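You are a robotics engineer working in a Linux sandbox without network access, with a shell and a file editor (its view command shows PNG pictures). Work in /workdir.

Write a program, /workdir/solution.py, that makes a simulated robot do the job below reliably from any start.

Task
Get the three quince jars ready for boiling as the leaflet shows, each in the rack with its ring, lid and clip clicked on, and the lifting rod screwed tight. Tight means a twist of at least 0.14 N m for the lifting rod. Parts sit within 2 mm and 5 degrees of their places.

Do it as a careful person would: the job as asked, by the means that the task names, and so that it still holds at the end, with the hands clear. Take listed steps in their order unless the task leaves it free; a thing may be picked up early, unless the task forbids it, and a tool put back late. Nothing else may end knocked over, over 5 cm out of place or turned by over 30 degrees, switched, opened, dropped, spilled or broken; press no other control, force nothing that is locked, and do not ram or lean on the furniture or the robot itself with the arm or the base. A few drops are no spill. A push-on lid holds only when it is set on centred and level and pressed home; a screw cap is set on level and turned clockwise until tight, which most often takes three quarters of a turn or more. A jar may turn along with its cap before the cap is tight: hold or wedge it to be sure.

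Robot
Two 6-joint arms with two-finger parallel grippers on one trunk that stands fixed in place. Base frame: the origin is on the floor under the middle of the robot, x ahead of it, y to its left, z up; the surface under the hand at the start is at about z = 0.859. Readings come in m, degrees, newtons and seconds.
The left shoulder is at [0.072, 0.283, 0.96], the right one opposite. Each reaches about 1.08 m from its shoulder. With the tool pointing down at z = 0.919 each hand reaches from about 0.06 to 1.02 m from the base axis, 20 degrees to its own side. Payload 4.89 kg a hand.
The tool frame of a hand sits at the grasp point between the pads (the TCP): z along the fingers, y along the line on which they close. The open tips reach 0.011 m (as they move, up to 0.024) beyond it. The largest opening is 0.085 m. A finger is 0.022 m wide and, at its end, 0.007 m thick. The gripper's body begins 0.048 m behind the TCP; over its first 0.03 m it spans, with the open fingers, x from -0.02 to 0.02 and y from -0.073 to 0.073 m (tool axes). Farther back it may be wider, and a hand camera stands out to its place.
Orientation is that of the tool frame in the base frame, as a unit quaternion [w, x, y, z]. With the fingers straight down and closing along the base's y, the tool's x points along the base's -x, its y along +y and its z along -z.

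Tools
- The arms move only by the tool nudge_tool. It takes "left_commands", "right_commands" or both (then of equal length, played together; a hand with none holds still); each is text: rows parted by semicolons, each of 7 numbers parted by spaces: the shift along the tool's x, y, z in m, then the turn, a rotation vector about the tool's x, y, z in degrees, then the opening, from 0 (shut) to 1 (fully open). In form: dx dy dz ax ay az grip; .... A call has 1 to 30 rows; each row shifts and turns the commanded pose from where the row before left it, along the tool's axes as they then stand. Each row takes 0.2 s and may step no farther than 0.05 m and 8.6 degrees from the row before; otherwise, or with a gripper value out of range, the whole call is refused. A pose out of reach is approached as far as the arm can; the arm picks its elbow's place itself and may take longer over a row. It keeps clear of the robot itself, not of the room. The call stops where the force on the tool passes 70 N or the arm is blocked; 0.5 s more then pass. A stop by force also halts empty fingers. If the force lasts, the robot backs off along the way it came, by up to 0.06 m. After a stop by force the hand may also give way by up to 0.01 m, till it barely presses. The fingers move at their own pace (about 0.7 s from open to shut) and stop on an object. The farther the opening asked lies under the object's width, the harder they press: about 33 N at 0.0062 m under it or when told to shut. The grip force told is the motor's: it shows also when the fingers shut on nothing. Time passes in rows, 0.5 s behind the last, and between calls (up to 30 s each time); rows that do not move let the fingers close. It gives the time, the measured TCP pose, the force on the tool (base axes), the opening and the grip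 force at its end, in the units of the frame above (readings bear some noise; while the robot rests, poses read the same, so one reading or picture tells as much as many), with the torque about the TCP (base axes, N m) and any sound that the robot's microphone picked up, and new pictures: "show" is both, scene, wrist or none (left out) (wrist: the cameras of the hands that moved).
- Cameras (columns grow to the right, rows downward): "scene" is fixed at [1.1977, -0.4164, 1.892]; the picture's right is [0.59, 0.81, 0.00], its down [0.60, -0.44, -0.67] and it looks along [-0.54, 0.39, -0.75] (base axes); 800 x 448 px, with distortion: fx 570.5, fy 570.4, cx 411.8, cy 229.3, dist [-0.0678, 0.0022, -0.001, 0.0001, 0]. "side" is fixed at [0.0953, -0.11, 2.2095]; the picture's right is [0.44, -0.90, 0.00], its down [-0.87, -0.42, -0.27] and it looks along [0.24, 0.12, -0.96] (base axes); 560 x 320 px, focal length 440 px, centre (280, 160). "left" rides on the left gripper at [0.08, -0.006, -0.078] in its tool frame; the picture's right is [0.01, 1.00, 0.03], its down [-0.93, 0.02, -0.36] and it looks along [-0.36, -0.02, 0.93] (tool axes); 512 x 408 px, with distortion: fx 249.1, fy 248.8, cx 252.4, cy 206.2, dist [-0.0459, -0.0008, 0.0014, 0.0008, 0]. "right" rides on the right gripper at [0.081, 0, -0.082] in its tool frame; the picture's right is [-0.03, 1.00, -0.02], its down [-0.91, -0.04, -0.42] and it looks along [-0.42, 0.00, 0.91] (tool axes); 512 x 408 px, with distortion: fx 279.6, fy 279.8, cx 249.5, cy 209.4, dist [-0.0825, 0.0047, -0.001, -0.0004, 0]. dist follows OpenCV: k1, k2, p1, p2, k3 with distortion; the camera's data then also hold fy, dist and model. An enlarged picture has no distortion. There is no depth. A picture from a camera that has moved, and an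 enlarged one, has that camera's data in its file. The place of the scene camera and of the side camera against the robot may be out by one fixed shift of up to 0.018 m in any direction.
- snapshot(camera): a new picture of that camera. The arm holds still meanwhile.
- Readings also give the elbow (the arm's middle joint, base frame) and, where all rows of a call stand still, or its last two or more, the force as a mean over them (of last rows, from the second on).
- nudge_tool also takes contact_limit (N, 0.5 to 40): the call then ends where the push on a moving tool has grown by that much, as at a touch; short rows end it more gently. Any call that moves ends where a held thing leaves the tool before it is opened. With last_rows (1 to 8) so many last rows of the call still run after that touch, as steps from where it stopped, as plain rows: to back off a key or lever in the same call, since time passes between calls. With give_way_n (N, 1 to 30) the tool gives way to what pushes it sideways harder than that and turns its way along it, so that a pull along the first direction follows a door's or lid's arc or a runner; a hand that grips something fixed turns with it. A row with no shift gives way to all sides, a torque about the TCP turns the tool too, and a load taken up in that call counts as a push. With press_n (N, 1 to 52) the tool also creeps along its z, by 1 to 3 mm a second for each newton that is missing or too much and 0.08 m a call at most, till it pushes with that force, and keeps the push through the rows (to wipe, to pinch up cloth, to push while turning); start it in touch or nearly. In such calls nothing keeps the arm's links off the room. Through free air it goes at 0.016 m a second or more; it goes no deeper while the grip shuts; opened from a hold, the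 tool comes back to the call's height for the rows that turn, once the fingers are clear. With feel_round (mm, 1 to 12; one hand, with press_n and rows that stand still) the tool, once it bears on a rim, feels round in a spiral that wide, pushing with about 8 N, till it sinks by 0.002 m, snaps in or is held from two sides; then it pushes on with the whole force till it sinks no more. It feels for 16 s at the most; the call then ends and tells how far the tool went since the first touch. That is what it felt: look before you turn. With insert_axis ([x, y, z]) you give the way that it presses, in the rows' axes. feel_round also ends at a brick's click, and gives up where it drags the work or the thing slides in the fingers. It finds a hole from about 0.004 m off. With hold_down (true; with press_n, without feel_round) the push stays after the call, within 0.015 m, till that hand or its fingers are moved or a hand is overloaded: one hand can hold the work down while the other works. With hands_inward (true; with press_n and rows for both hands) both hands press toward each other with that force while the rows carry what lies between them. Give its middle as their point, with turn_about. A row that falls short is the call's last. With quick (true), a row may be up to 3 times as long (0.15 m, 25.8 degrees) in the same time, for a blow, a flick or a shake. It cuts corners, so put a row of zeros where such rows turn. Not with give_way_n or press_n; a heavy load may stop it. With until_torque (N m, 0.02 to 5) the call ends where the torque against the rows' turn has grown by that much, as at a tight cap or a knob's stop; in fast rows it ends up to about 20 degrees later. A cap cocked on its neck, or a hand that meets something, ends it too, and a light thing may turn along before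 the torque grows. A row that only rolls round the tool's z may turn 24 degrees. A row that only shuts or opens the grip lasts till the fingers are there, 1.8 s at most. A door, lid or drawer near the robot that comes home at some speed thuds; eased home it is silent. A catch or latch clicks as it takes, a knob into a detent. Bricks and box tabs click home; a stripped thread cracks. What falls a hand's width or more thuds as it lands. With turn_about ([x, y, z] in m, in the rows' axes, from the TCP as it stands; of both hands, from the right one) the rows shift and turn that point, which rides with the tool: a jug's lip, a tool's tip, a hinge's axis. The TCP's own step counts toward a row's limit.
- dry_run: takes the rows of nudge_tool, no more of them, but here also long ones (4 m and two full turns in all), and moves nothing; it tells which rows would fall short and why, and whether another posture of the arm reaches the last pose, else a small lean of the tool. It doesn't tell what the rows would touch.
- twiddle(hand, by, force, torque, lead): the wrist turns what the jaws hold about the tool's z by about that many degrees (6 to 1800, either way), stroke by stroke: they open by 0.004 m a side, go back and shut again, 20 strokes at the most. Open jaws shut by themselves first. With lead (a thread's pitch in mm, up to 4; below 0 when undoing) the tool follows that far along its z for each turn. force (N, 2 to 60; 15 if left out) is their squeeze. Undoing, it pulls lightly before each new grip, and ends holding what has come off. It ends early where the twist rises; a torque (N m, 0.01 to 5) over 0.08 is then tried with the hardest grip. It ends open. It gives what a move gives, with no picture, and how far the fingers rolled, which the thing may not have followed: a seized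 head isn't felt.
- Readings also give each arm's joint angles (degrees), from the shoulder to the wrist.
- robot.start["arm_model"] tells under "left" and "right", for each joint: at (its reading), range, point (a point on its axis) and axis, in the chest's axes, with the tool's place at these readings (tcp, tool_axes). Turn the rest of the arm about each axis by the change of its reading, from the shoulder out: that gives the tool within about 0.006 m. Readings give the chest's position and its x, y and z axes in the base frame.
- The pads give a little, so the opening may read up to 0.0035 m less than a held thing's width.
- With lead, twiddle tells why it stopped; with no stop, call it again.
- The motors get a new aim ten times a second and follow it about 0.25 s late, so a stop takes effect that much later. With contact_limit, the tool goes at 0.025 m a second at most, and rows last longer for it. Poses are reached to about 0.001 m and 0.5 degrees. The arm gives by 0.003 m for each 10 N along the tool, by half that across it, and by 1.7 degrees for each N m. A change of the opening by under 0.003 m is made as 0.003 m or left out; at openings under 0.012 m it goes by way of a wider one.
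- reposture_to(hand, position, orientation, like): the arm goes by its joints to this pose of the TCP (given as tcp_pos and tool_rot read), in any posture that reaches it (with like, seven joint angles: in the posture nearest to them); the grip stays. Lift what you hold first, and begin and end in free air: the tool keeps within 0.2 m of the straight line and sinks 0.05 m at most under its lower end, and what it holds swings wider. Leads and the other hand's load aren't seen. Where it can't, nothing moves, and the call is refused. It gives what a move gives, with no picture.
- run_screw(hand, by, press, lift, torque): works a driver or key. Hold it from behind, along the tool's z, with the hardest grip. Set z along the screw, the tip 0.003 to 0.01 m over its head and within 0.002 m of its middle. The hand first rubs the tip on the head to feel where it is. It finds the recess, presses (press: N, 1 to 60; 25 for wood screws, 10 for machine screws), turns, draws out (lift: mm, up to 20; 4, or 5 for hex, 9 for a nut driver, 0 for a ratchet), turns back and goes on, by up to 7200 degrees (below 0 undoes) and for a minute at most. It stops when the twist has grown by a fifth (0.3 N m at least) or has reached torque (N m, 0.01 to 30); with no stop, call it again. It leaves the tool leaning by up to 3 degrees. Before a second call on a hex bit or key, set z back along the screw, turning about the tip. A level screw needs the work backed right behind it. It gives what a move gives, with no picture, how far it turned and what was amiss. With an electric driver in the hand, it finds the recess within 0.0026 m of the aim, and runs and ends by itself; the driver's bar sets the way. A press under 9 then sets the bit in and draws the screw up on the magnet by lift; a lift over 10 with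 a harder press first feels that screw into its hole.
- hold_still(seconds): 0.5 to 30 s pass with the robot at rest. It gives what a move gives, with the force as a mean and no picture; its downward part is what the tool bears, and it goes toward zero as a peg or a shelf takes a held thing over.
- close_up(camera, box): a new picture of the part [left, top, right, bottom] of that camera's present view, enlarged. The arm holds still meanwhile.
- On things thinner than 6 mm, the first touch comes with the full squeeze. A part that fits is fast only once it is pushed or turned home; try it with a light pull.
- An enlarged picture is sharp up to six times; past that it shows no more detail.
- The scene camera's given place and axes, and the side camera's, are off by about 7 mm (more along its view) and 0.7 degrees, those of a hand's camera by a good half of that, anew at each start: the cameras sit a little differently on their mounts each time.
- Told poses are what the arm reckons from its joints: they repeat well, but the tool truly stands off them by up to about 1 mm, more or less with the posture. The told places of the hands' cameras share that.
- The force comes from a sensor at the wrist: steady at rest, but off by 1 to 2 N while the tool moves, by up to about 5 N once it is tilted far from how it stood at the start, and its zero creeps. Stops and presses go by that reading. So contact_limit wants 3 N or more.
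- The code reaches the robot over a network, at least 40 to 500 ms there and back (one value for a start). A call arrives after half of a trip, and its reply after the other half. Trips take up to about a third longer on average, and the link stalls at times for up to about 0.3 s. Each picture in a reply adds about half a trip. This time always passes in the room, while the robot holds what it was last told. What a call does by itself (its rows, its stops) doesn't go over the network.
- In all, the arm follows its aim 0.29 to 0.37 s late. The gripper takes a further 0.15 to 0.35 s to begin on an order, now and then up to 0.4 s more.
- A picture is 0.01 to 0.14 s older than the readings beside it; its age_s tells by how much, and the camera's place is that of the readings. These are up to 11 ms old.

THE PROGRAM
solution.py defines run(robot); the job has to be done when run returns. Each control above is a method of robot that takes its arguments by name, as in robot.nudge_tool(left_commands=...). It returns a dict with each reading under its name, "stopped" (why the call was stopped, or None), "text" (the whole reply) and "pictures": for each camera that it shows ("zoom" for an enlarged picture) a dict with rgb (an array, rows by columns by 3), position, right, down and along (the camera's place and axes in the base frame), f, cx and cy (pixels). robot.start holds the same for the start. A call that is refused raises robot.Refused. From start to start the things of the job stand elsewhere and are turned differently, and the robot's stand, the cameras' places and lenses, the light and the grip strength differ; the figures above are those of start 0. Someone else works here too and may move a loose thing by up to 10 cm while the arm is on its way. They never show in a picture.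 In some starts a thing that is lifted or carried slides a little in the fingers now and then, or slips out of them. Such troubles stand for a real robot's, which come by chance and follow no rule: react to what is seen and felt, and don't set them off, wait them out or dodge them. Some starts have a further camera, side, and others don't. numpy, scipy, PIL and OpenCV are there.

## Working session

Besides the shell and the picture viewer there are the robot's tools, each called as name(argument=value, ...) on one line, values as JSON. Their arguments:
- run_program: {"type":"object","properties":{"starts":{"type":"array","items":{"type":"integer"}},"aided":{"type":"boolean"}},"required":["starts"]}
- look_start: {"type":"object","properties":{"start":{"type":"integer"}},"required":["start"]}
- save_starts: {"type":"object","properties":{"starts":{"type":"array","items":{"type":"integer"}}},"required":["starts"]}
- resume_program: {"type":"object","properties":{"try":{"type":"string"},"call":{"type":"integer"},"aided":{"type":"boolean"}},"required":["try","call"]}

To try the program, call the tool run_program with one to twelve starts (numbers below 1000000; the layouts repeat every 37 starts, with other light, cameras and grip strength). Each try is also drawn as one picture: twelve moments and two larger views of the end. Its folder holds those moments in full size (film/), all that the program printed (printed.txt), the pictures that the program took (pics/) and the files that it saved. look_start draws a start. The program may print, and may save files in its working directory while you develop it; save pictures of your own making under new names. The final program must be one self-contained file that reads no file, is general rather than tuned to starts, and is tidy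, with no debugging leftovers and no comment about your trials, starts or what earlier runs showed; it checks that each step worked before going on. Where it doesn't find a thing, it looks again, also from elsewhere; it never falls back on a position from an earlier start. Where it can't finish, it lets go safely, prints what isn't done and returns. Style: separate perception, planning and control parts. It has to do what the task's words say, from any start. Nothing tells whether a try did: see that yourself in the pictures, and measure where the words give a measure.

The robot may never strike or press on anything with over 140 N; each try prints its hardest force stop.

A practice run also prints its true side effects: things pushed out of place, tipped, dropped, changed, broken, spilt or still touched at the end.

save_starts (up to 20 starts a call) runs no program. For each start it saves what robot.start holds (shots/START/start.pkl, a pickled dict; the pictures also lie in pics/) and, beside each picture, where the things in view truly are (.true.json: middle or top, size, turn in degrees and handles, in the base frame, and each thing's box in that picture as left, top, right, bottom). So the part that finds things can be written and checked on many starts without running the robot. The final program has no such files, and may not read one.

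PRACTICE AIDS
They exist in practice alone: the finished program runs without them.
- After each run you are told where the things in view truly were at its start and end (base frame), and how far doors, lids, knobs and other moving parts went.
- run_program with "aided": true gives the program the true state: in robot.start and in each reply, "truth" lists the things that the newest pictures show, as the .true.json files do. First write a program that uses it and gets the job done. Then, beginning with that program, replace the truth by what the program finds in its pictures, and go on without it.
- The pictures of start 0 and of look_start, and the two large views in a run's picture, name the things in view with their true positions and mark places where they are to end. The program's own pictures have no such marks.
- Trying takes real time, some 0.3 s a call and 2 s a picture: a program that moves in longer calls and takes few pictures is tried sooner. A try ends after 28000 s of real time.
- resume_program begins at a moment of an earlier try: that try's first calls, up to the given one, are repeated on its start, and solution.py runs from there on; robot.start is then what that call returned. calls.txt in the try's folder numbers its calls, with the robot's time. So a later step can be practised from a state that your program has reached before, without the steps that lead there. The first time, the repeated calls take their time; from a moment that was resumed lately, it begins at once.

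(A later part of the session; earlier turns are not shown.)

```bash
cd /workdir && cat dev/src/e_fit.py dev/src/h_arm.py dev/src/i_plan.py
```

```text
# ======================================================================================
# Perception: finding the parts and fitting their outlines to the edges in the pictures
# ======================================================================================

def seen_outline(shape, T, view):
    """The edge points of a part that this view can show, and the directions across them."""
    points, tangents = shape.outline(apply(inverse(T), view.eye))
    points = apply(T, points)
    across = np.cross(unit(points - view.eye), tangents @ T[:3, :3].T)
    shows = (norm(across) > 0.25) & view.inside(view.project(points), 3)
    if shows.any() and not sample(view.free, view.project(points[shows])[None]).all():
        shows &= ~view.hidden(points)
    return points[shows], unit(across[shows])


def edge_offsets(view, points, across, reach):
    """For each point, how far off the likeliest edge lies, and how distinct that is (0 to 1)."""
    pixel = view.pixel_size(points.mean(0))
    reach = np.hypot(reach, pixel)
    steps = np.arange(-int(2 * reach / pixel) - 2, int(2 * reach / pixel) + 3)
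    pixels = view.project(points)
    normal = view.project(points + across * pixel) - pixels
    field = sample(view.edges, pixels[:, None] + normal[:, None] * steps[:, None])
    double = 2 * np.arctan2(normal[:, 1:], normal[:, :1])
    strength = np.sqrt(np.maximum(2 * (field[..., 0] * np.cos(double) + field[..., 1] * np.sin(double))
                                  - norm(field), 0))
    before, here, after = strength[:, :-2], strength[:, 1:-1], strength[:, 2:]
    offsets = (steps[1:-1] + 0.5 * (after - before) / np.maximum(2 * here - before - after, 1e-6)) * pixel
    peaks = here * (here >= before) * (here > after)
    best = np.arange(len(points)), (peaks / (peaks + 1.5) * np.exp(-0.5 * (offsets / reach) ** 2)).argmax(1)
    return offsets[best] * (peaks[best] > 0), peaks[best] ** 2 / (peaks[best] ** 2 + 1)


def agreement(shape, T, views):
    """The share of a part's outline that lies on edges in the views."""
    total, count = 0.0, 15.0
    for view in views:
        points, across = seen_outline(shape, T, view)
        if len(points):
            offsets, distinct = edge_offsets(view, points, across, 0.4 * MM)
            slack = np.hypot(0.6 * MM, 1.1 * view.pixel_size(T[:3, 3]))
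            total, count = total + distinct @ np.exp(-(offsets / slack) ** 4), count + len(points)
    return total / count


def fit_outline(shape, T, views, reach=3 * MM, freedom=np.eye(6)):
    """Moves a part until its outline lies on the edges within reach. The rows of `freedom`
    are the shifts and turns (base axes, about its middle) that it may make."""
    basis = freedom * [1, 1, 1, 30, 30, 30]
    for reach in np.geomspace(reach, 0.4 * MM, 4 + int(1.5 * reach / MM)):
        middle = apply(T, shape.middle)
        evidence = []
        for view in views:
            points, across = seen_outline(shape, T, view)
            if len(points):
                slack = np.hypot(0.6 * reach, 0.5 * view.pixel_size(middle))
                offsets, distinct = edge_offsets(view, points, across, reach)
                effect = np.c_[across, np.cross(points - middle, across)] @ basis.T
                evidence.append(np.c_[effect / slack, offsets / slack, distinct])
        if not evidence:
            break
        evidence = np.vstack(evidence)
        effect, offsets, distinct = evidence[:, :-2], evidence[:, -2], evidence[:, -1]
        change = np.zeros(len(basis))
        for _ in range(4):
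            weighted = effect.T * distinct / (1 + (offsets - effect @ change) ** 2)
            change = np.linalg.solve(weighted @ effect + np.eye(len(basis)) / (2 * reach) ** 2,
                                     weighted @ offsets)
        change = change @ basis
        if shape.round:
            change[3:] -= T[:3, 2] * (T[:3, 2] @ change[3:])
        T = shifted(small_pose(change) @ shifted(T, -middle), middle)
    return T


def best_fit(shape, T, views, reach=3 * MM):
    """Fits a part from several starts around T; returns the best (agreement, pose)."""
    def fitted(start, reach):
        result = fit_outline(shape, start, views, reach)
        return agreement(shape, result, views), result

    best = max(fitted(T, reach), fitted(T, MM), key=lambda fit: fit[0])
    tilt = np.degrees(4.5 * MM / norm(shape.cloud - shape.middle).max())
    for _ in range(3):
        T, middle = best[1], apply(best[1], shape.middle)
        sight = axes(views[0].eye - middle)
        starts = [shifted(T, sight[:, 2] * side * 4 * MM) for side in (1, -1)]
        starts += [turned(T, rot(sight @ way, tilt), middle) for way in (EX, EY, -EX, -EY)]
        rival = max((fitted(start, 1.2 * MM) for start in starts), key=lambda fit: fit[0])
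        if rival[0] < best[0] + 0.005:
            break
        best = rival
    return best


def fit_held(shape, T, tool, views):
    """Fits a part that may have slid or swung between the pads; returns (agreement, pose)."""
    fits = []
    for x, z, swing in itertools.product((0, -7, 7), (0, -6, 6, 12, 18), (0, -8, 8, -17, 17, -28, 28)):
        start = turned(T, rot(tool[:3, 1], swing), apply(tool, EZ * 15 * MM))
        fitted = fit_outline(shape, shifted(start, tool[:3, :3] @ [x * MM, 0, z * MM]), views)
        fits.append((agreement(shape, fitted, views) - apart(T, fitted, shape.cloud), fitted))
    return best_fit(shape, max(fits, key=lambda fit: fit[0])[1], views)


def colour_match(part, T, views):
    """How far the part's own colour stands out from its surroundings there, from 0 to 1."""
    if part.tint is None:
        return 1.0
    swatch, contrasts = apply(T, part.swatch), [0.0]
    for view in views:
        inner, outer = (np.median(np.log(sample(view.rgb, view.project(points)[None])[0] + 20.0) @ part.tint)
                        for points in (swatch, swatch.mean(0) + circle(0.042, n=24)))
        contrasts += [inner - outer] * 2
    return float(np.clip(np.median(contrasts), 0, 1))


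class EdgeVolume:
    """For each cell of the space over the table and each of eight directions, how well the
    views agree that a level edge runs there."""

    CELL = 3 * MM
    LAYERS = 56
    RIM = 28

    def __init__(self, views, low, high, table):
        self.views = views
        self.origin = np.array([*low, table]) - self.CELL * np.array([self.RIM, self.RIM, 0])
        size = 2 * (np.ceil((np.array(high) - low) / self.CELL).astype(int) + 2 * self.RIM)
        grain = self.CELL / 2
        plans = [self.plan_of(view, table, grain) for view in views]
        self.cells = np.zeros((8, self.LAYERS, size[1] // 2, size[0] // 2), np.uint8)
        for layer in range(self.LAYERS):
            total = np.zeros((size[1], size[0], 3), np.float32)
            for view, plan in zip(views, plans):
                shrink = 1 - layer * self.CELL / (view.eye[2] - table)
                corner = (view.eye - self.origin)[:2] / grain - shrink * (len(plan) // 2)
                a = np.clip(corner, 0, size - 1).astype(int)
                b = np.clip(corner + shrink * len(plan), a + 1, size).astype(int)
                total[a[1]:b[1], a[0]:b[0]] += cv2.warpAffine(
                    plan, np.c_[np.eye(2) * shrink, corner - a], tuple(b - a))
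            x, y, count = cv2.split(total)
            x, y = x / (count + 0.5), y / (count + 0.5)
            for k, (c, s, _) in enumerate(direction(np.arange(8) * 45.0)):
                level = np.clip(8 * (c * x + s * y), 0, 6).astype(np.uint8)
                self.cells[k, layer] = cv2.dilate(level, np.ones((3, 3)))[::2, ::2]

    @staticmethod
    def plan_of(view, table, grain):
        """The view's edges laid flat on the table around the point under the camera."""
        half = int(1.1 * (view.eye[2] - table) / grain)
        grid = (np.array([*(view.eye[:2] - half * grain), table]), EX * grain, EY * grain, [2 * half] * 2)
        blur = 0.4 * grain / view.pixel_size(view.on_plane(view.size / 2, table))
        field = edge_field(view.warp(cv2.GaussianBlur(view.rgb, (0, 0), blur), *grid), 0.5)
        valid = cv2.erode(view.warp(view.free, *grid), np.ones((5, 5))).astype(np.float32)
        return np.dstack([field * (valid / (norm(field) + 2))[..., None], valid])

    def matches(self, shape, R, highest):
        """The best places, as (score, pose), for a part turned by R whose lowest point lies
        at most so high over the table."""
        points, tangents = shape.outline(shape.middle + np.array([-0.05, 0.01, 0.3]) @ R)
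        points, tangents = (points - shape.middle) @ R.T, tangents @ R.T
        turns = np.round((heading(tangents.T) + 90) / 22.5).astype(int) % 8
        level = np.abs(tangents[:, 2]) < 0.75
        weights = np.cumsum(level / np.sqrt(np.bincount(turns, level)[turns] + 4))
        chosen = np.searchsorted(weights, (np.arange(42) + 0.5) / 42 * weights[-1])
        rise = -EZ * ((shape.cloud - shape.middle) @ R[2]).min()
        steps = np.round((points[chosen] + rise) / self.CELL).astype(int) + [self.RIM, self.RIM, 0]
        nz = min(int(highest / self.CELL) + 1, self.LAYERS - steps[:, 2].max())
        ny, nx = np.array(self.cells.shape[2:]) - 2 * self.RIM
        total = np.zeros((nz, ny, nx), np.uint8)
        for (x, y, z), k in zip(steps, turns[chosen]):
            total += self.cells[k, z:z + nz, y:y + ny, x:x + nx]
        best, found = total.max(0), []
        around = cv2.dilate(best, cv2.circle(np.zeros((11, 11), np.uint8), (5, 5), 5, 1))
        best = cv2.subtract(best, around // 2)
        for _ in range(8):
            _, score, _, (x, y) = cv2.minMaxLoc(best)
            place = self.origin + self.CELL * np.array([x + self.RIM, y + self.RIM, total[:, y, x].argmax()])
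            found.append((score / 252, pose(R, place + rise - R @ shape.middle)))
            cv2.circle(best, (x, y), 8, 0, -1)
        return found

    def find(self, part, count, taken, highest=0.1):
        """So many likely poses of such parts, as (quality, pose) and the best first, leaving out
        the `taken` places. Several may belong to the same part."""
        shape, tried, found = part.shape, [], []
        matches = [match for R in part.rests for match in self.matches(shape, R, highest)]
        for score, T in sorted(matches, key=lambda match: -match[0]):
            middle = part.middle(T)
            if len(tried) == count:
                break
            if (sum(norm(middle - other) < 0.025 for other in tried) < 6
                    and all(norm(middle - other) > 0.012 for other in taken)):
                tried.append(middle)
                views = [view for view in self.views if view.inside(view.project(middle), 20)
                         and sample(view.free, view.project(middle)[None, None]).all()]
                views = sorted(views, key=lambda view: norm(view.eye - middle))[:6]
                T = fit_outline(shape, T, views)
                quality = (score + agreement(shape, T, views)) * (0.5 + 0.5 * colour_match(part, T, views))
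                if all(norm(part.middle(T) - other) > 0.012 for other in taken):
                    found.append((quality, T))
        return sorted(found, key=lambda entry: -entry[0])


def surroundings(views, part, T, table, scale):
    """Points of what stands around a part, and of the board's face, from three views of it."""
    view, board = views[1], table + BOARD_HEIGHT * scale
    middle = apply(T, part.shape.middle)
    own = cKDTree(view.project(apply(T, part.shape.cloud)))

    def foreign(points, margin):
        return points[own.query(view.project(points))[0] * view.pixel_size(middle) > margin]

    points = foreign(stereo_points(view, views[::2], 0.11, 0.45), 5 * MM)
    points = points[(points[:, 2] > board + 4 * MM) & (norm(points - middle) < 0.2)]
    points = points[cKDTree(points).query_ball_point(points, 6 * MM, return_length=True) > 4]
    x, y = np.mgrid[-27:28, -27:28].reshape(2, -1) * 3 * MM
    face = foreign(np.c_[x + middle[0], y + middle[1], np.full(len(x), board)], 3 * MM)
    blue = [sample(v.levels(1.0), v.project(face)[None])[0] @ [-1, 0, 1] > -0.05 for v in views]
    return np.vstack([points, face[np.all(blue, 0)]])


# ======================================================================================
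# Planning: what an arm reaches, and its ways round what stands on the table
# ======================================================================================

class Arm:
    """The geometry of one arm. A tool pose is described by its place, the direction of the
    fingers and the roll of the last joint, so that ways never cross that joint's stop."""

    MAX_ROLL = 170.0

    def __init__(self, model, chest):
        points, joint_axes = np.array(model["point"]) + chest, np.array(model["axis"])
        across = joint_axes[1]
        self.base = points[0]
        self.offset = (points[5] - self.base) @ across
        self.length = sum(norm(np.cross(points[b] - points[a], across)) for a, b in ((1, 3), (3, 4)))
        self.wrist_link = abs((points[6] - points[5]) @ joint_axes[5])
        self.hand_length = abs((model["tcp"] + chest - points[5]) @ joint_axes[6])

    def wrist(self, place, fingers):
        """The direction of the wrist link, the share of the arm's length in use, and how
        near the fingers come to the singular direction."""
        centre = place - fingers * self.hand_length - self.base
        swing = np.degrees(np.arcsin(np.clip(self.offset / norm(centre[:2]), -1, 1)))
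        across = direction(heading(centre) - swing + 90)
        link = unit(np.cross(fingers, across))
        stretch = norm(centre - across * self.offset - link * self.wrist_link) / self.length
        return link, stretch, abs(fingers @ across)

    def roll(self, T):
        link = self.wrist(T[:3, 3], T[:3, 2])[0]
        return np.degrees(np.arctan2(-link @ T[:3, 1], -link @ T[:3, 0]))

    def pose(self, place, fingers, roll):
        link = self.wrist(place, fingers)[0]
        return pose(axes(fingers, x=-link) @ rot(EZ, -roll), place)

    def reaches(self, T):
        _, stretch, singular = self.wrist(T[:3, 3], T[:3, 2])
        return 0.22 < stretch < 0.96 and singular < 0.93 and abs(self.roll(T)) < self.MAX_ROLL

    def between(self, a, b):
        """Poses on the way from a to b, near enough to each other for one row each."""
        rolls = self.roll(a), self.roll(b)
        turn = abs(rolls[1] - rolls[0]) + angle_between(a[:3, 2], b[:3, 2])
        turn = min(turn, norm(rotvec(a[:3, :3].T @ b[:3, :3]))) if turn < 120 else turn
        count = int(max(norm(b[:3, 3] - a[:3, 3]) / 0.044, turn / 7.5)) + 1
        return [self.pose(a[:3, 3] * (1 - k) + b[:3, 3] * k, unit(a[:3, 2] * (1 - k) + b[:3, 2] * k),
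                          rolls[0] * (1 - k) + rolls[1] * k) for k in np.arange(1, count + 1) / count]


class Setback(Exception):
    """A step could not be planned or did not work. It may be tried again."""


@dataclass
class Load:
    """A part in a hand. T is its pose in the tool frame; it was picked up at `source`."""

    part: Part
    grip: Grip
    T: np.ndarray
    width: float
    source: np.ndarray


def crowding(room):
    """The cost of leaving no more room than this."""
    return 6 * np.exp(-room / (3 * MM)) + np.exp(-room / (15 * MM))


class Planner:
    """Chooses poses and ways. A hand that travels is over everything but the `tall` points."""

    TRAVEL_HEIGHT = 0.125
    MARGIN = 0.025

    def __init__(self):
        self.table = NOMINAL_TABLE
        self.tall = np.empty((0, 3))

    def note_tall(self, points):
        points = np.vstack([self.tall, points[points[:, 2] > self.table + self.TRAVEL_HEIGHT - 0.01]])
        self.tall = points[np.unique(np.round(points / 0.008), axis=0, return_index=True)[1]]

    def forget_tall(self, points):
        self.tall = self.tall[cKDTree(points).query(self.tall)[0] > 0.02]

    def headroom(self, hand, T):
        return apply(T, box_cloud(hand.boxes))[:, 2].min() - self.table - self.TRAVEL_HEIGHT

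    def raised(self, hand, T, way=EZ):
        """The pose, moved that way as far as is needed to be at travelling height."""
        return shifted(T, way / way[2] * max(-self.headroom(hand, T), 0))

    def room(self, hand, T):
        other = apply(hand.other.aim, box_cloud(hand.other.boxes))
        return clearance(T, hand.boxes, np.vstack([self.tall, other]))

    def free(self, hand, T):
        return hand.arm.reaches(T) and self.room(hand, T) > self.MARGIN

    def route(self, hand, goal):
        """Poses that lead up, across and to the goal, by a detour where there is need."""
        ends = [self.raised(hand, T) for T in (hand.aim, goal)]
        wanted = min(self.MARGIN, *(self.room(hand, T) for T in ends)) - 5 * MM
        detours = itertools.product((0, -0.05, -0.12), (0, 0.1 * hand.side), (0, 0.06, 0.2))
        for detour in sorted(detours, key=norm):
            stops = [ends[0], *(shifted(T, detour) for T in ends if any(detour)), ends[1]]
            way = [self.raised(hand, T) for a, b in zip(stops, stops[1:]) for T in hand.arm.between(a, b)]
            if all(self.room(hand, T) > wanted for T in way):
                return [ends[0], *way, goal]
        raise Setback(f"the {hand.name} hand has no free way")

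    def vantage(self, hand, poses, point):
        """The poses, swung together about the point and lifted till all are free, or none."""
        hinge = np.cross(EZ, hand.arm.base - point)
        changes = itertools.product(range(0, 31, 5), np.arange(0, 0.19, 0.03))
        for lean, lift in sorted(changes, key=lambda change: change[0] / 200 + change[1]):
            moved = [self.raised(hand, shifted(turned(T, rot(hinge, lean), point), EZ * lift)) for T in poses]
            if all(self.free(hand, T) for T in moved):
                return moved
        return []

    def side_view(self, hand, point, headings, slant, nearest, obstacles):
        """A pose that looks down at the point at a slant, from the first of the headings that
        has a clear line of sight, else from the first that is in reach; or None."""
        lean = slant - angle_between(hand.mount[:3, 2], EZ)

        def blocked(towards):
            along = (obstacles - point) @ rot(EZ, towards) @ rot(EY, slant)
            return ((along[:, 2] > 0.02) & (norm(along[:, :2]) < 0.015)).sum() > 3

        for towards in sorted(headings, key=blocked):
            R = rot(EZ, towards + 180) @ rot(EY, -lean) @ DOWN
            T = hand.viewpoint(point, R, nearest)
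            T = self.raised(hand, T, -(T @ hand.mount)[:3, 2])
            if self.free(hand, T):
                return T
        return None

    def grip(self, hand, part, T, obstacles):
        """The best way to pick the part up from there, as (grip, tool pose, opening)."""
        options = []
        for grip in part.grips:
            goal = T @ grip.T
            lean = angle_between(goal[:3, 2], -EZ)
            if lean < 5:
                goal = turned(goal, rot(np.cross(EZ, goal[:3, 2]), lean),
                              apply(goal, EZ * tip_reach(grip.width)))
            if lean < 52 and hand.arm.reaches(goal) and hand.arm.reaches(backed(goal, 0.11)):
                cost = grip.cost + lean / 30 + abs(hand.arm.roll(goal)) / 300
                options += [(cost + rank / 2, grip, goal, grip.width + 2 * gap)
                            for rank, gap in enumerate(grip.gaps)]
        least, best = crowding(-4 * MM), None
        for cost, grip, goal, opening in sorted(options, key=lambda option: option[0]):
            if cost >= least:
                break
            boxes = np.vstack([gripper_boxes(grip.width)[:2], gripper_boxes(opening)])
            lifted = shifted(goal, EZ * 4 * MM)
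            cost += crowding(min(clearance(lifted, boxes, obstacles, 0.02),
                                 clearance(goal, boxes, self.tall) - 0.012,
                                 apply(lifted, box_cloud(boxes))[:, 2].min() - self.table))
            if cost < least:
                least, best = cost, (grip, goal, opening)
        if best is None:
            raise Setback(f"there is no room to grip the {part.name}")
        return best

    def handover(self, giver, rack):
        """How the other hand takes the load over, with the hands in a V over the giver's side of
        the table. Returns the giver's pose and the other hand's grip."""
        load, taker = giver.load, giver.other
        fingers = box_cloud(np.vstack([gripper_boxes(load.width + gap) for gap in (0, 0.016)]))
        options = []
        for grip in load.part.grips:
            X = load.T @ grip.T
            if grip.placing != load.grip.placing and angle_between(X[:3, 2], EZ) > 50:
                room = clearance(X, gripper_boxes(grip.width + 2 * grip.gaps[0]), fingers)
                if room > 2 * MM:
                    options.append((grip.cost + crowding(room), grip, X))
        layouts = itertools.product((0, -20, 20, -40, 40), (0, -0.06, 0.06, -0.12, -0.18),
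                                    (0, -0.06, -0.12, -0.2), (0, 0.1, 0.2))
        options = [(cost + abs(swing) / 60 + 8 * norm(offset), grip, X, swing, offset)
                   for swing, *offset in layouts
                   for cost, grip, X in sorted(options, key=lambda option: option[0])[:12]]
        for _, grip, X, swing, (x, y, z) in sorted(options, key=lambda option: option[0]):
            R = axes(-EZ, x=direction(swing - 90 * giver.side)) @ axes(EZ + X[:3, 2], x=EZ - X[:3, 2]).T
            T = pose(R, rack.centre + [x, giver.side * (0.2 + y), 0])
            T = shifted(T, EZ * (z + 0.01 - min(self.headroom(giver, T), self.headroom(taker, T @ X))))
            if all(hand.arm.reaches(P) and abs(hand.arm.roll(P)) < 150
                   and clearance(P, hand.boxes, self.tall) > self.MARGIN
                   for hand, goal in ((giver, T), (taker, T @ X)) for P in (goal, backed(goal, 0.08))):
                return T, grip
        raise Setback(f"there is no way to hand the {load.part.name} over")

    def placing(self, hand, seat, obstacles):
        """The turn that the load is to have on its seat: as in the leaflet, where there is room."""
        load, options = hand.load, []
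        boxes = gripper_boxes(load.width + 2 * load.grip.gaps[0])
        for yaw in range(0, 360, 5):
            turn = pose(rot(EZ, yaw))
            goal = seat @ turn @ inverse(load.T)
            roll = abs(hand.arm.roll(goal))
            if roll < 165 and hand.arm.reaches(goal) and hand.arm.reaches(self.raised(hand, goal)):
                room = min(clearance(goal, boxes, obstacles), clearance(goal, boxes, self.tall) - 0.012)
                if room > 2 * MM:
                    options.append((abs(wrap(yaw, load.part.period)) / 5 + crowding(room) + roll / 200, turn))
        if not options:
            raise Setback(f"there is no room to fit the {load.part.name}")
        return min(options, key=lambda option: option[0])[1]
```

```bash
cd /workdir && cat dev/src/k_hand.py dev/src/m_lookout.py
```

```text
# ======================================================================================
# Control: the two hands
# ======================================================================================

PARKING_HEIGHT = NOMINAL_TABLE + 0.36


class Astray(Setback):
    """A part is not where it should be, but near this place."""

    def __init__(self, part, place, how):
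        super().__init__(f"the {part.name} {how}")
        self.part, self.place = part, place


class Missing(Setback):
    """A part was not found, however wide the search."""


class RackMoved(Setback):
    """The rack has to be looked for again."""


class Link:
    """The robot and its newest readings."""

    def __init__(self, robot):
        self.robot = robot
        self.reply = robot.start

    def call(self, tool, **arguments):
        reply = getattr(self.robot, tool)(**arguments)
        if "left_tcp_pos" in reply:
            self.reply = reply
        return reply


class Hand:
    """One arm with its gripper and camera. `aim` follows the pose that was last commanded."""

    def __init__(self, link, planner, name):
        self.link, self.planner, self.name = link, planner, name
        self.side = 1 if name == "left" else -1
        self.aim = self.tool
        self.opening = min(self.width, FULL_OPENING)
        start = link.robot.start
        self.arm = Arm(start["arm_model"][name], np.array(start["chest position"]))
        self.other = None
        self.load = None
        self.fix = np.eye(4)
        self.lens = View(start["pictures"][name])
        self.mount = inverse(self.tool) @ self.lens.told

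    def read(self, what):
        return np.array(self.link.reply[f"{self.name}_{what}"], float)

    @property
    def tool(self):
        R = Rotation.from_quat(np.roll(self.read("tool_rot"), -1)).as_matrix()
        return pose(R, self.read("tcp_pos"))

    @property
    def width(self):
        return float(self.read("grip_width"))

    @property
    def boxes(self):
        """Boxes that cover the hand and its load."""
        boxes = gripper_boxes(self.width)
        if self.load:
            cloud = apply(self.load.T, self.load.part.shape.cloud)
            boxes = np.vstack([boxes, [[cloud.min(0), cloud.max(0)]]])
        return boxes

    def rows(self, goals, step, turn):
        """The straight way through the goals, as (row, pose after it)."""
        rows, last = [], self.aim
        for goal in goals:
            start = last
            shift, spin = goal[:3, 3] - start[:3, 3], rotvec(start[:3, :3].T @ goal[:3, :3])
            count = int(np.ceil(max(norm(shift) / step, norm(spin) / turn, 1)))
            for share in np.arange(1, count + 1) / count:
                here = pose(start[:3, :3] @ rot(spin, norm(spin) * share),
                            start[:3, 3] + shift * share)
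                change = inverse(last) @ here
                numbers = [*change[:3, 3], *rotvec(change[:3, :3]), self.opening / FULL_OPENING]
                rows.append((" ".join(f"{n:.6f}" for n in numbers), here))
                last = here
        return rows

    def move(self, *goals, step=0.049, turn=8.5, opening=None, **options):
        """Goes through the goals; returns why it was stopped, or None."""
        if opening is not None:
            self.opening = float(np.clip(opening, 0, FULL_OPENING))
        rows = self.rows(goals, step, turn)
        for first in range(0, len(rows), 30):
            batch = rows[first:first + 30]
            commands = {f"{self.name}_commands": ";".join(row for row, _ in batch)}
            stopped = self.link.call("nudge_tool", **commands, **options)["stopped"]
            self.aim = batch[-1][1]
            lag = inverse(self.aim) @ self.tool
            if stopped or norm(lag[:3, 3]) > 1.5 * MM or norm(rotvec(lag[:3, :3])) > 0.6:
                self.aim = self.tool
            if self.load and self.width < 0.4 * self.load.width or "left the tool" in (stopped or ""):
                self.lose_load()
            if stopped:
                return stopped
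        return None

    def lose_load(self):
        load, self.load = self.load, None
        if load:
            raise Astray(load.part, load.part.middle(self.tool @ load.T), "slipped out of the fingers")

    def travel(self, goal, opening=None):
        """Goes to the goal over and round what is on the table."""
        stopped = self.move(*self.planner.route(self, goal), step=0.025 if self.load else 0.049,
                            opening=opening)
        if stopped:
            raise Setback(f"the {self.name} hand was {stopped}")

    def park(self):
        """Makes room for the other hand."""
        goal = pose(DOWN, [0.42, 0.42 * self.side, PARKING_HEIGHT])
        if self.load:
            self.travel(pose(self.aim[:3, :3], [min(self.aim[0, 3], 0.6), 0.36 * self.side, self.aim[2, 3]]))
        elif apart(self.aim, goal, circle(0.1)) > 0.01 or self.opening < FULL_OPENING:
            self.travel(goal, FULL_OPENING)

    def feel(self, goal, step=5 * MM, limit=4):
        """Goes straight to the goal, the last centimetre in small steps; tells whether it touched."""
        way = goal[:3, 3] - self.aim[:3, 3]
        goals = [shifted(goal, -unit(way) * back) for back in np.arange(0, min(norm(way), 0.01) + 1e-6, step)]
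        return self.move(*goals[::-1], contact_limit=limit) is not None

    def withdraw(self):
        """Draws the hand back along its fingers to travelling height."""
        way = -self.aim[:3, 2] if self.aim[2, 2] < -0.5 else EZ
        if self.planner.headroom(self, self.aim) < -MM:
            self.move(shifted(self.aim, way * 3 * MM), shifted(self.aim, way * 10 * MM),
                      self.planner.raised(self, shifted(self.aim, way * 10 * MM), way), step=0.02)

    def settle(self, goal, tolerance=0.35 * MM):
        """Works off what is left between the measured pose and the goal."""
        for _ in range(4):
            miss = inverse(self.tool) @ goal
            if norm(miss[:2, 3]) < tolerance and norm(rotvec(miss[:3, :3])) < 0.4:
                return
            self.move(self.aim @ miss)

    def grip(self, opening):
        self.move(self.aim, opening=opening)
        return self.width

    def release(self):
        load, self.load = self.load, None
        self.grip(max(self.width, load.grip.width) + 2 * max(load.grip.gaps[0], 4 * MM))

    def look(self, point=None, radius=None):
        """A picture of the ball of this radius around the point, or of the whole view."""
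        size = self.lens.size
        middle = half = size / 2
        if point is not None:
            camera = self.tool @ self.mount @ self.fix
            rim = point + circle(radius, n=12) @ axes(point - camera[:3, 3]).T
            pixels = self.lens.project(rim, camera)
            half = size / 2 * np.clip((np.ptp(pixels, axis=0) / size).max(), 1 / 6, 1)
            middle = np.clip((pixels.min(0) + pixels.max(0)) / 2, half, size - half)
        box = [int(round(n)) for n in (*(middle - half), *(middle + half))]
        picture = self.link.call("close_up", camera=self.name, box=box)["pictures"]["zoom"]
        return View(picture, self.fix, [(self.tool, gripper_boxes(self.width)[:-2]),
                                        (self.other.tool, gripper_boxes(self.other.width))])

    def viewpoint(self, point, R, distance):
        """The tool pose of orientation R whose camera has the point in the middle."""
        camera = pose(R) @ self.mount
        return pose(R, point - camera[:3, 2] * distance - camera[:3, 3])


# ======================================================================================
# Control: taking the cameras where they are needed
# ======================================================================================

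@dataclass
class Sighting:
    """A loose part as a hand has seen it from near by."""

    hand: Hand
    part: Part
    T: np.ndarray
    views: list
    obstacles: np.ndarray


class Lookout:
    """Looks for things and keeps what it has found: the rack, the parts that are `fitted` to it
    (as part, seat and pose in the rack's frame), and `leads` to the places of loose parts."""

    def __init__(self, hands, planner):
        self.hands, self.planner = hands, planner
        self.rack = None
        self.fitted = []
        self.volumes = []
        self.leads = {}

    def fitted_cloud(self, leave_out=None):
        """Points of the parts on all seats but one."""
        clouds = [apply(self.rack.T @ T, part.shape.cloud) for part, seat, T in self.fitted if seat != leave_out]
        return np.vstack([np.empty((0, 3)), *clouds])

    def scan_room(self):
        """Finds what stands so tall that the hands have to go round it."""
        for hand in self.hands:
            hand.move(pose(hand.aim[:3, :3], [*hand.aim[:2, 3], PARKING_HEIGHT]))
            hand.park()
        for hand in self.hands:
            for pitch, y in ((48, 0.16), (0, 0.1), (0, 0.38)):
                views = []
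                for dx, dy, dz in ((0.025, 0, 0.05), (0, 0, 0), (0, 0.06, 0)):
                    hand.travel(pose(rot(EY, -pitch) @ DOWN, [0.52 + dx, hand.side * (y + dy), PARKING_HEIGHT + dz]))
                    views.append(hand.look())
                self.planner.note_tall(stereo_points(views[1], views[::2], 0.18, 1.0))
            hand.park()

    def search_rack(self, hand):
        """The rack, as first seen from one of several places high over the table."""
        z = self.rack.centre[2] if self.rack else NOMINAL_TABLE + PLATE_HEIGHT
        hand.other.park()
        for height, y, x in itertools.product((0.32, 0.25), (0.05, 0.17, -0.07), (0.58, 0.48, 0.68)):
            over = pose(DOWN, [x, y, z + height])
            for T in self.planner.vantage(hand, [over], np.array([x, y, z])):
                hand.travel(T)
                view = hand.look()
                rack = spot_rack(view, z, self.rack.filled if self.rack else ())
                if rack and self.rack:
                    rack = refit_rack(view, rack, self.rack)
                if rack:
                    return rack
        raise Setback("the rack is not to be seen")

    def calibrate(self, hand):
        """Measures the rack, and how the hand's camera sits, from views all round."""
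        centre = (self.rack or self.search_rack(hand)).centre
        hand.other.park()
        hand.fix, views = np.eye(4), []
        for yaw, bank, pitch, x, y, distance in (
                (0, 0, 0, 0.04, 0.09, 0.31), (0, -25, 0, 0.03, 0, 0.29), (-85, 0, 0, 0, -0.05, 0.29),
                (0, 0, 0, 0.04, -0.09, 0.31), (0, 0, -20, 0.03, 0, 0.3), (85, 0, 0, 0, 0.05, 0.29),
                (0, 0, 0, 0.05, 0, 0.23)):
            R = rot(EX, hand.side * bank) @ rot(EY, pitch) @ rot(EZ, hand.side * yaw) @ DOWN
            for T in self.planner.vantage(hand, [hand.viewpoint(centre + [x, hand.side * y, 0], R, distance)], centre):
                hand.travel(T)
                views.append(hand.look(centre, 0.1))
        result = calibrate(views, centre[2])
        if result is None:
            self.rack = None
            raise Setback("the rack could not be measured")
        self.rack, hand.fix = result
        self.planner.table = self.rack.table

    def survey(self, wide=False):
        """Takes pictures of the table on both sides of the rack."""
        self.volumes, self.leads = [], {}
        rows = np.arange(-0.25, 0.3, 0.13) if wide else np.array([-0.11, 0.03, 0.17])
        columns = np.arange(0.0, 0.62, 0.06) if wide else np.arange(0.05, 0.5, 0.06)
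        for hand in self.hands[::-1]:
            hand.other.park()
            views = []
            for i, x in enumerate(rows):
                for j, y in enumerate(columns[::(-1) ** i]):
                    point = self.rack.centre + [x + 0.025 * (-1) ** j, hand.side * y, 0]
                    for T in self.planner.vantage(hand, [pose(DOWN, point + EZ * 0.2)], point):
                        hand.travel(T, FULL_OPENING)
                        views.append(hand.look())
            corners = self.rack.centre[:2] + np.array([(rows[0] - 0.13, columns[0] - 0.06),
                                                       (rows[-1] + 0.13, columns[-1] + 0.08)]) * [1, hand.side]
            self.volumes.append(EdgeVolume(views, corners.min(0), corners.max(0), self.planner.table))

    def taken(self, part):
        return [part.middle(self.rack.T @ T) for other, _, T in self.fitted if other is part]

    def follow_up(self, part, place, first=True):
        """Notes a place at which to look for such a part."""
        leads = [lead for lead in self.leads.get(part, []) if norm(lead - place) > 0.02]
        self.leads[part] = [place] + leads if first else leads + [place]

    def locate(self, part):
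        """Finds a loose part: by the leads, then by a new survey, then by a wider one."""
        for wide in (None, False, True):
            if wide is not None:
                self.survey(wide)
            if part not in self.leads:
                found = [entry for volume in self.volumes for entry in volume.find(part, 30, self.taken(part))]
                self.leads[part] = []
                for quality, T in sorted(found, key=lambda entry: entry[0]):
                    if quality > 0.6:
                        self.follow_up(part, part.middle(T))
                del self.leads[part][5:]
            while self.leads[part]:
                sighting = self.inspect(part, self.leads[part].pop(0))
                if sighting:
                    return sighting
        raise Missing(f"no loose {part.name} is to be seen")

    def inspect(self, part, place):
        """Looks closely for such a part near the place; returns a Sighting or None."""
        table = self.planner.table
        hand = self.hands[0] if place[1] > self.rack.centre[1] else self.hands[1]
        hand.other.park()
        views = []
        poses = [pose(DOWN, [place[0] + x, place[1] + y, table + 0.185])
                 for x, y in ((0.015, -0.05), (0.07, 0), (0.015, 0.05))]
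        place = np.array([*place[:2], min(place[2], table + 0.05)])
        for T in self.planner.vantage(hand, poses, place):
            hand.travel(T, FULL_OPENING)
            views.append(hand.look(place, 0.11))
        if not views:
            return None
        found = EdgeVolume(views, place[:2] - 0.08, place[:2] + 0.08, table).find(part, 18, self.taken(part))
        found = [T for quality, T in sorted(found, key=lambda entry: 4 * norm((part.middle(entry[1]) - place)[:2]) - entry[0])
                 if quality > 0.55]
        while found:
            same = [norm(part.middle(T) - part.middle(found[0])) < 0.025 for T in found]
            sighting = self.examine(hand, part, list(itertools.compress(found, same)), views)
            if sighting:
                return sighting
            found = [T for T, done in zip(found, same) if not done]
        return None

    def examine(self, hand, part, guesses, overhead):
        """Adds views from two sides to those from overhead, and tests the guessed poses on all."""
        views, middle = list(overhead), part.middle(guesses[0])
        obstacles = surroundings(overhead, part, guesses[0], self.planner.table, self.rack.scale)
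        for side in (1, -1):
            headings = [side * towards for towards in (115, 135, 95, 155, 75)]
            aside = self.planner.side_view(hand, middle, headings, 48, 0.24, obstacles)
            if aside is not None:
                hand.travel(aside)
                views.append(hand.look(middle, part.radius + 0.015))
        score, T = max((best_fit(part.shape, T, views) for T in guesses), key=lambda fit: fit[0])
        if not self.convincing(part, score, T, views):
            return None
        self.planner.forget_tall(apply(T, part.shape.cloud))
        self.leads[part] = [lead for lead in self.leads[part] if norm(lead - part.middle(T)) > 0.02]
        obstacles = surroundings(overhead, part, T, self.planner.table, self.rack.scale)
        return Sighting(hand, part, T, views, np.vstack([obstacles, self.fitted_cloud()]))

    def convincing(self, part, score, T, views):
        """Whether this is a loose part, and not just a likeness in what stands in the rack."""
        middle = part.middle(inverse(self.rack.T) @ T)
        over_seat = middle[2] - part.seat - part.shape.middle[2]
        inside = any(norm((middle - P[:3, 3])[:2]) < 0.02 and over_seat < (5 if other is part else -2) * MM
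                     for other, _, P in self.fitted)
        return score > 0.45 and colour_match(part, T, views) > 0.3 and not inside

    def confirm(self, sighting):
        """Makes sure that the part still lies under the fingers."""
        hand, part, T = sighting.hand, sighting.part, sighting.T
        view = hand.look(part.middle(T), part.radius + 0.01)
        seen = fit_outline(part.shape, T, [view], 2 * MM, np.eye(6)[:2])
        if agreement(part.shape, seen, [view]) < 0.3 or apart(seen, T, part.shape.cloud) > 3 * MM:
            raise Astray(part, part.middle(T), "is no longer where it was")
        return seen

    def measure_offered(self, giver, grip):
        """Measures the load as the hand sees it that is about to take it over."""
        taker, load = giver.other, giver.load
        T = giver.tool @ load.T
        aside = unit(np.cross(giver.aim[:3, 2], EZ))
        ready = backed(T @ grip.T, 0.075)
        poses = [P for P in (shifted(ready, aside * 0.05), shifted(ready, -aside * 0.05))
                 if self.planner.free(taker, P)]
        views = []
        for P in (*poses, ready):
            taker.travel(P, FULL_OPENING)
            views.append(taker.look(load.part.middle(T), load.part.radius + 0.02))
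        views.append(giver.look(load.part.middle(T), load.part.radius + 0.02))
        return self.measure_load(giver, views)

    def measure_load(self, hand, views):
        """Brings the load's pose up to date; returns by how much it has changed."""
        load, before = hand.load, hand.load.T
        score, T = fit_held(load.part.shape, hand.tool @ load.T, hand.tool, views)
        if score < 0.3:
            hand.grip(0)
            raise Setback(f"the {load.part.name} can't be made out in the hand")
        load.T = inverse(hand.tool) @ T
        return apart(before, load.T, load.part.shape.cloud)

    def watch(self, hand, part, T, seat):
        """Views of a part at the rack, from its hand and, across the fingers, from the other one.
        Each is set right by the rack's holes, and the rack is followed if it has moved."""
        watcher, middle = hand.other, part.middle(T)
        across = heading(hand.aim[:3, 1])
        headings = sorted(watcher.side * np.arange(40, 161, 10),
                          key=lambda a: max(abs(wrap(a - across, 180)), 20) + abs(abs(a) - 100) / 3)
        aside = self.planner.side_view(watcher, middle, headings, 55, 0.34, self.fitted_cloud(seat))
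        if aside is None:
            raise Setback(f"the {watcher.name} hand can't get a view of the rack")
        if apart(aside, watcher.aim, circle(0.1)) > 0.03:
            watcher.travel(aside, FULL_OPENING)
        overviews = [viewer.look(self.rack.centre, 0.11) for viewer in (hand, watcher)]
        spotted = [spot_rack(view, self.rack.centre[2], self.rack.filled) for view in overviews]
        guess = spotted[0] or spotted[1]
        if guess is None:
            raise RackMoved("the rack is no longer where it was")
        fits = [refit_rack(view, own or guess, self.rack) for view, own in zip(overviews, spotted)]
        self.rack = fits[0] or fits[1] or self.rack
        jars = np.array([[SEATS[other] - [0.025, 0.025, 0], SEATS[other] + [0.025, 0.025, 0.075]]
                         for other in self.rack.filled if other != seat]) * self.rack.scale
        views = [viewer.look(middle, part.radius + 0.02) for viewer in (hand, watcher)]
        for view, rack in zip(views, fits):
            view.blockers.append((self.rack.T, jars))
            if rack:
                view.T = self.rack.T @ inverse(rack.T) @ view.T
        return views
```

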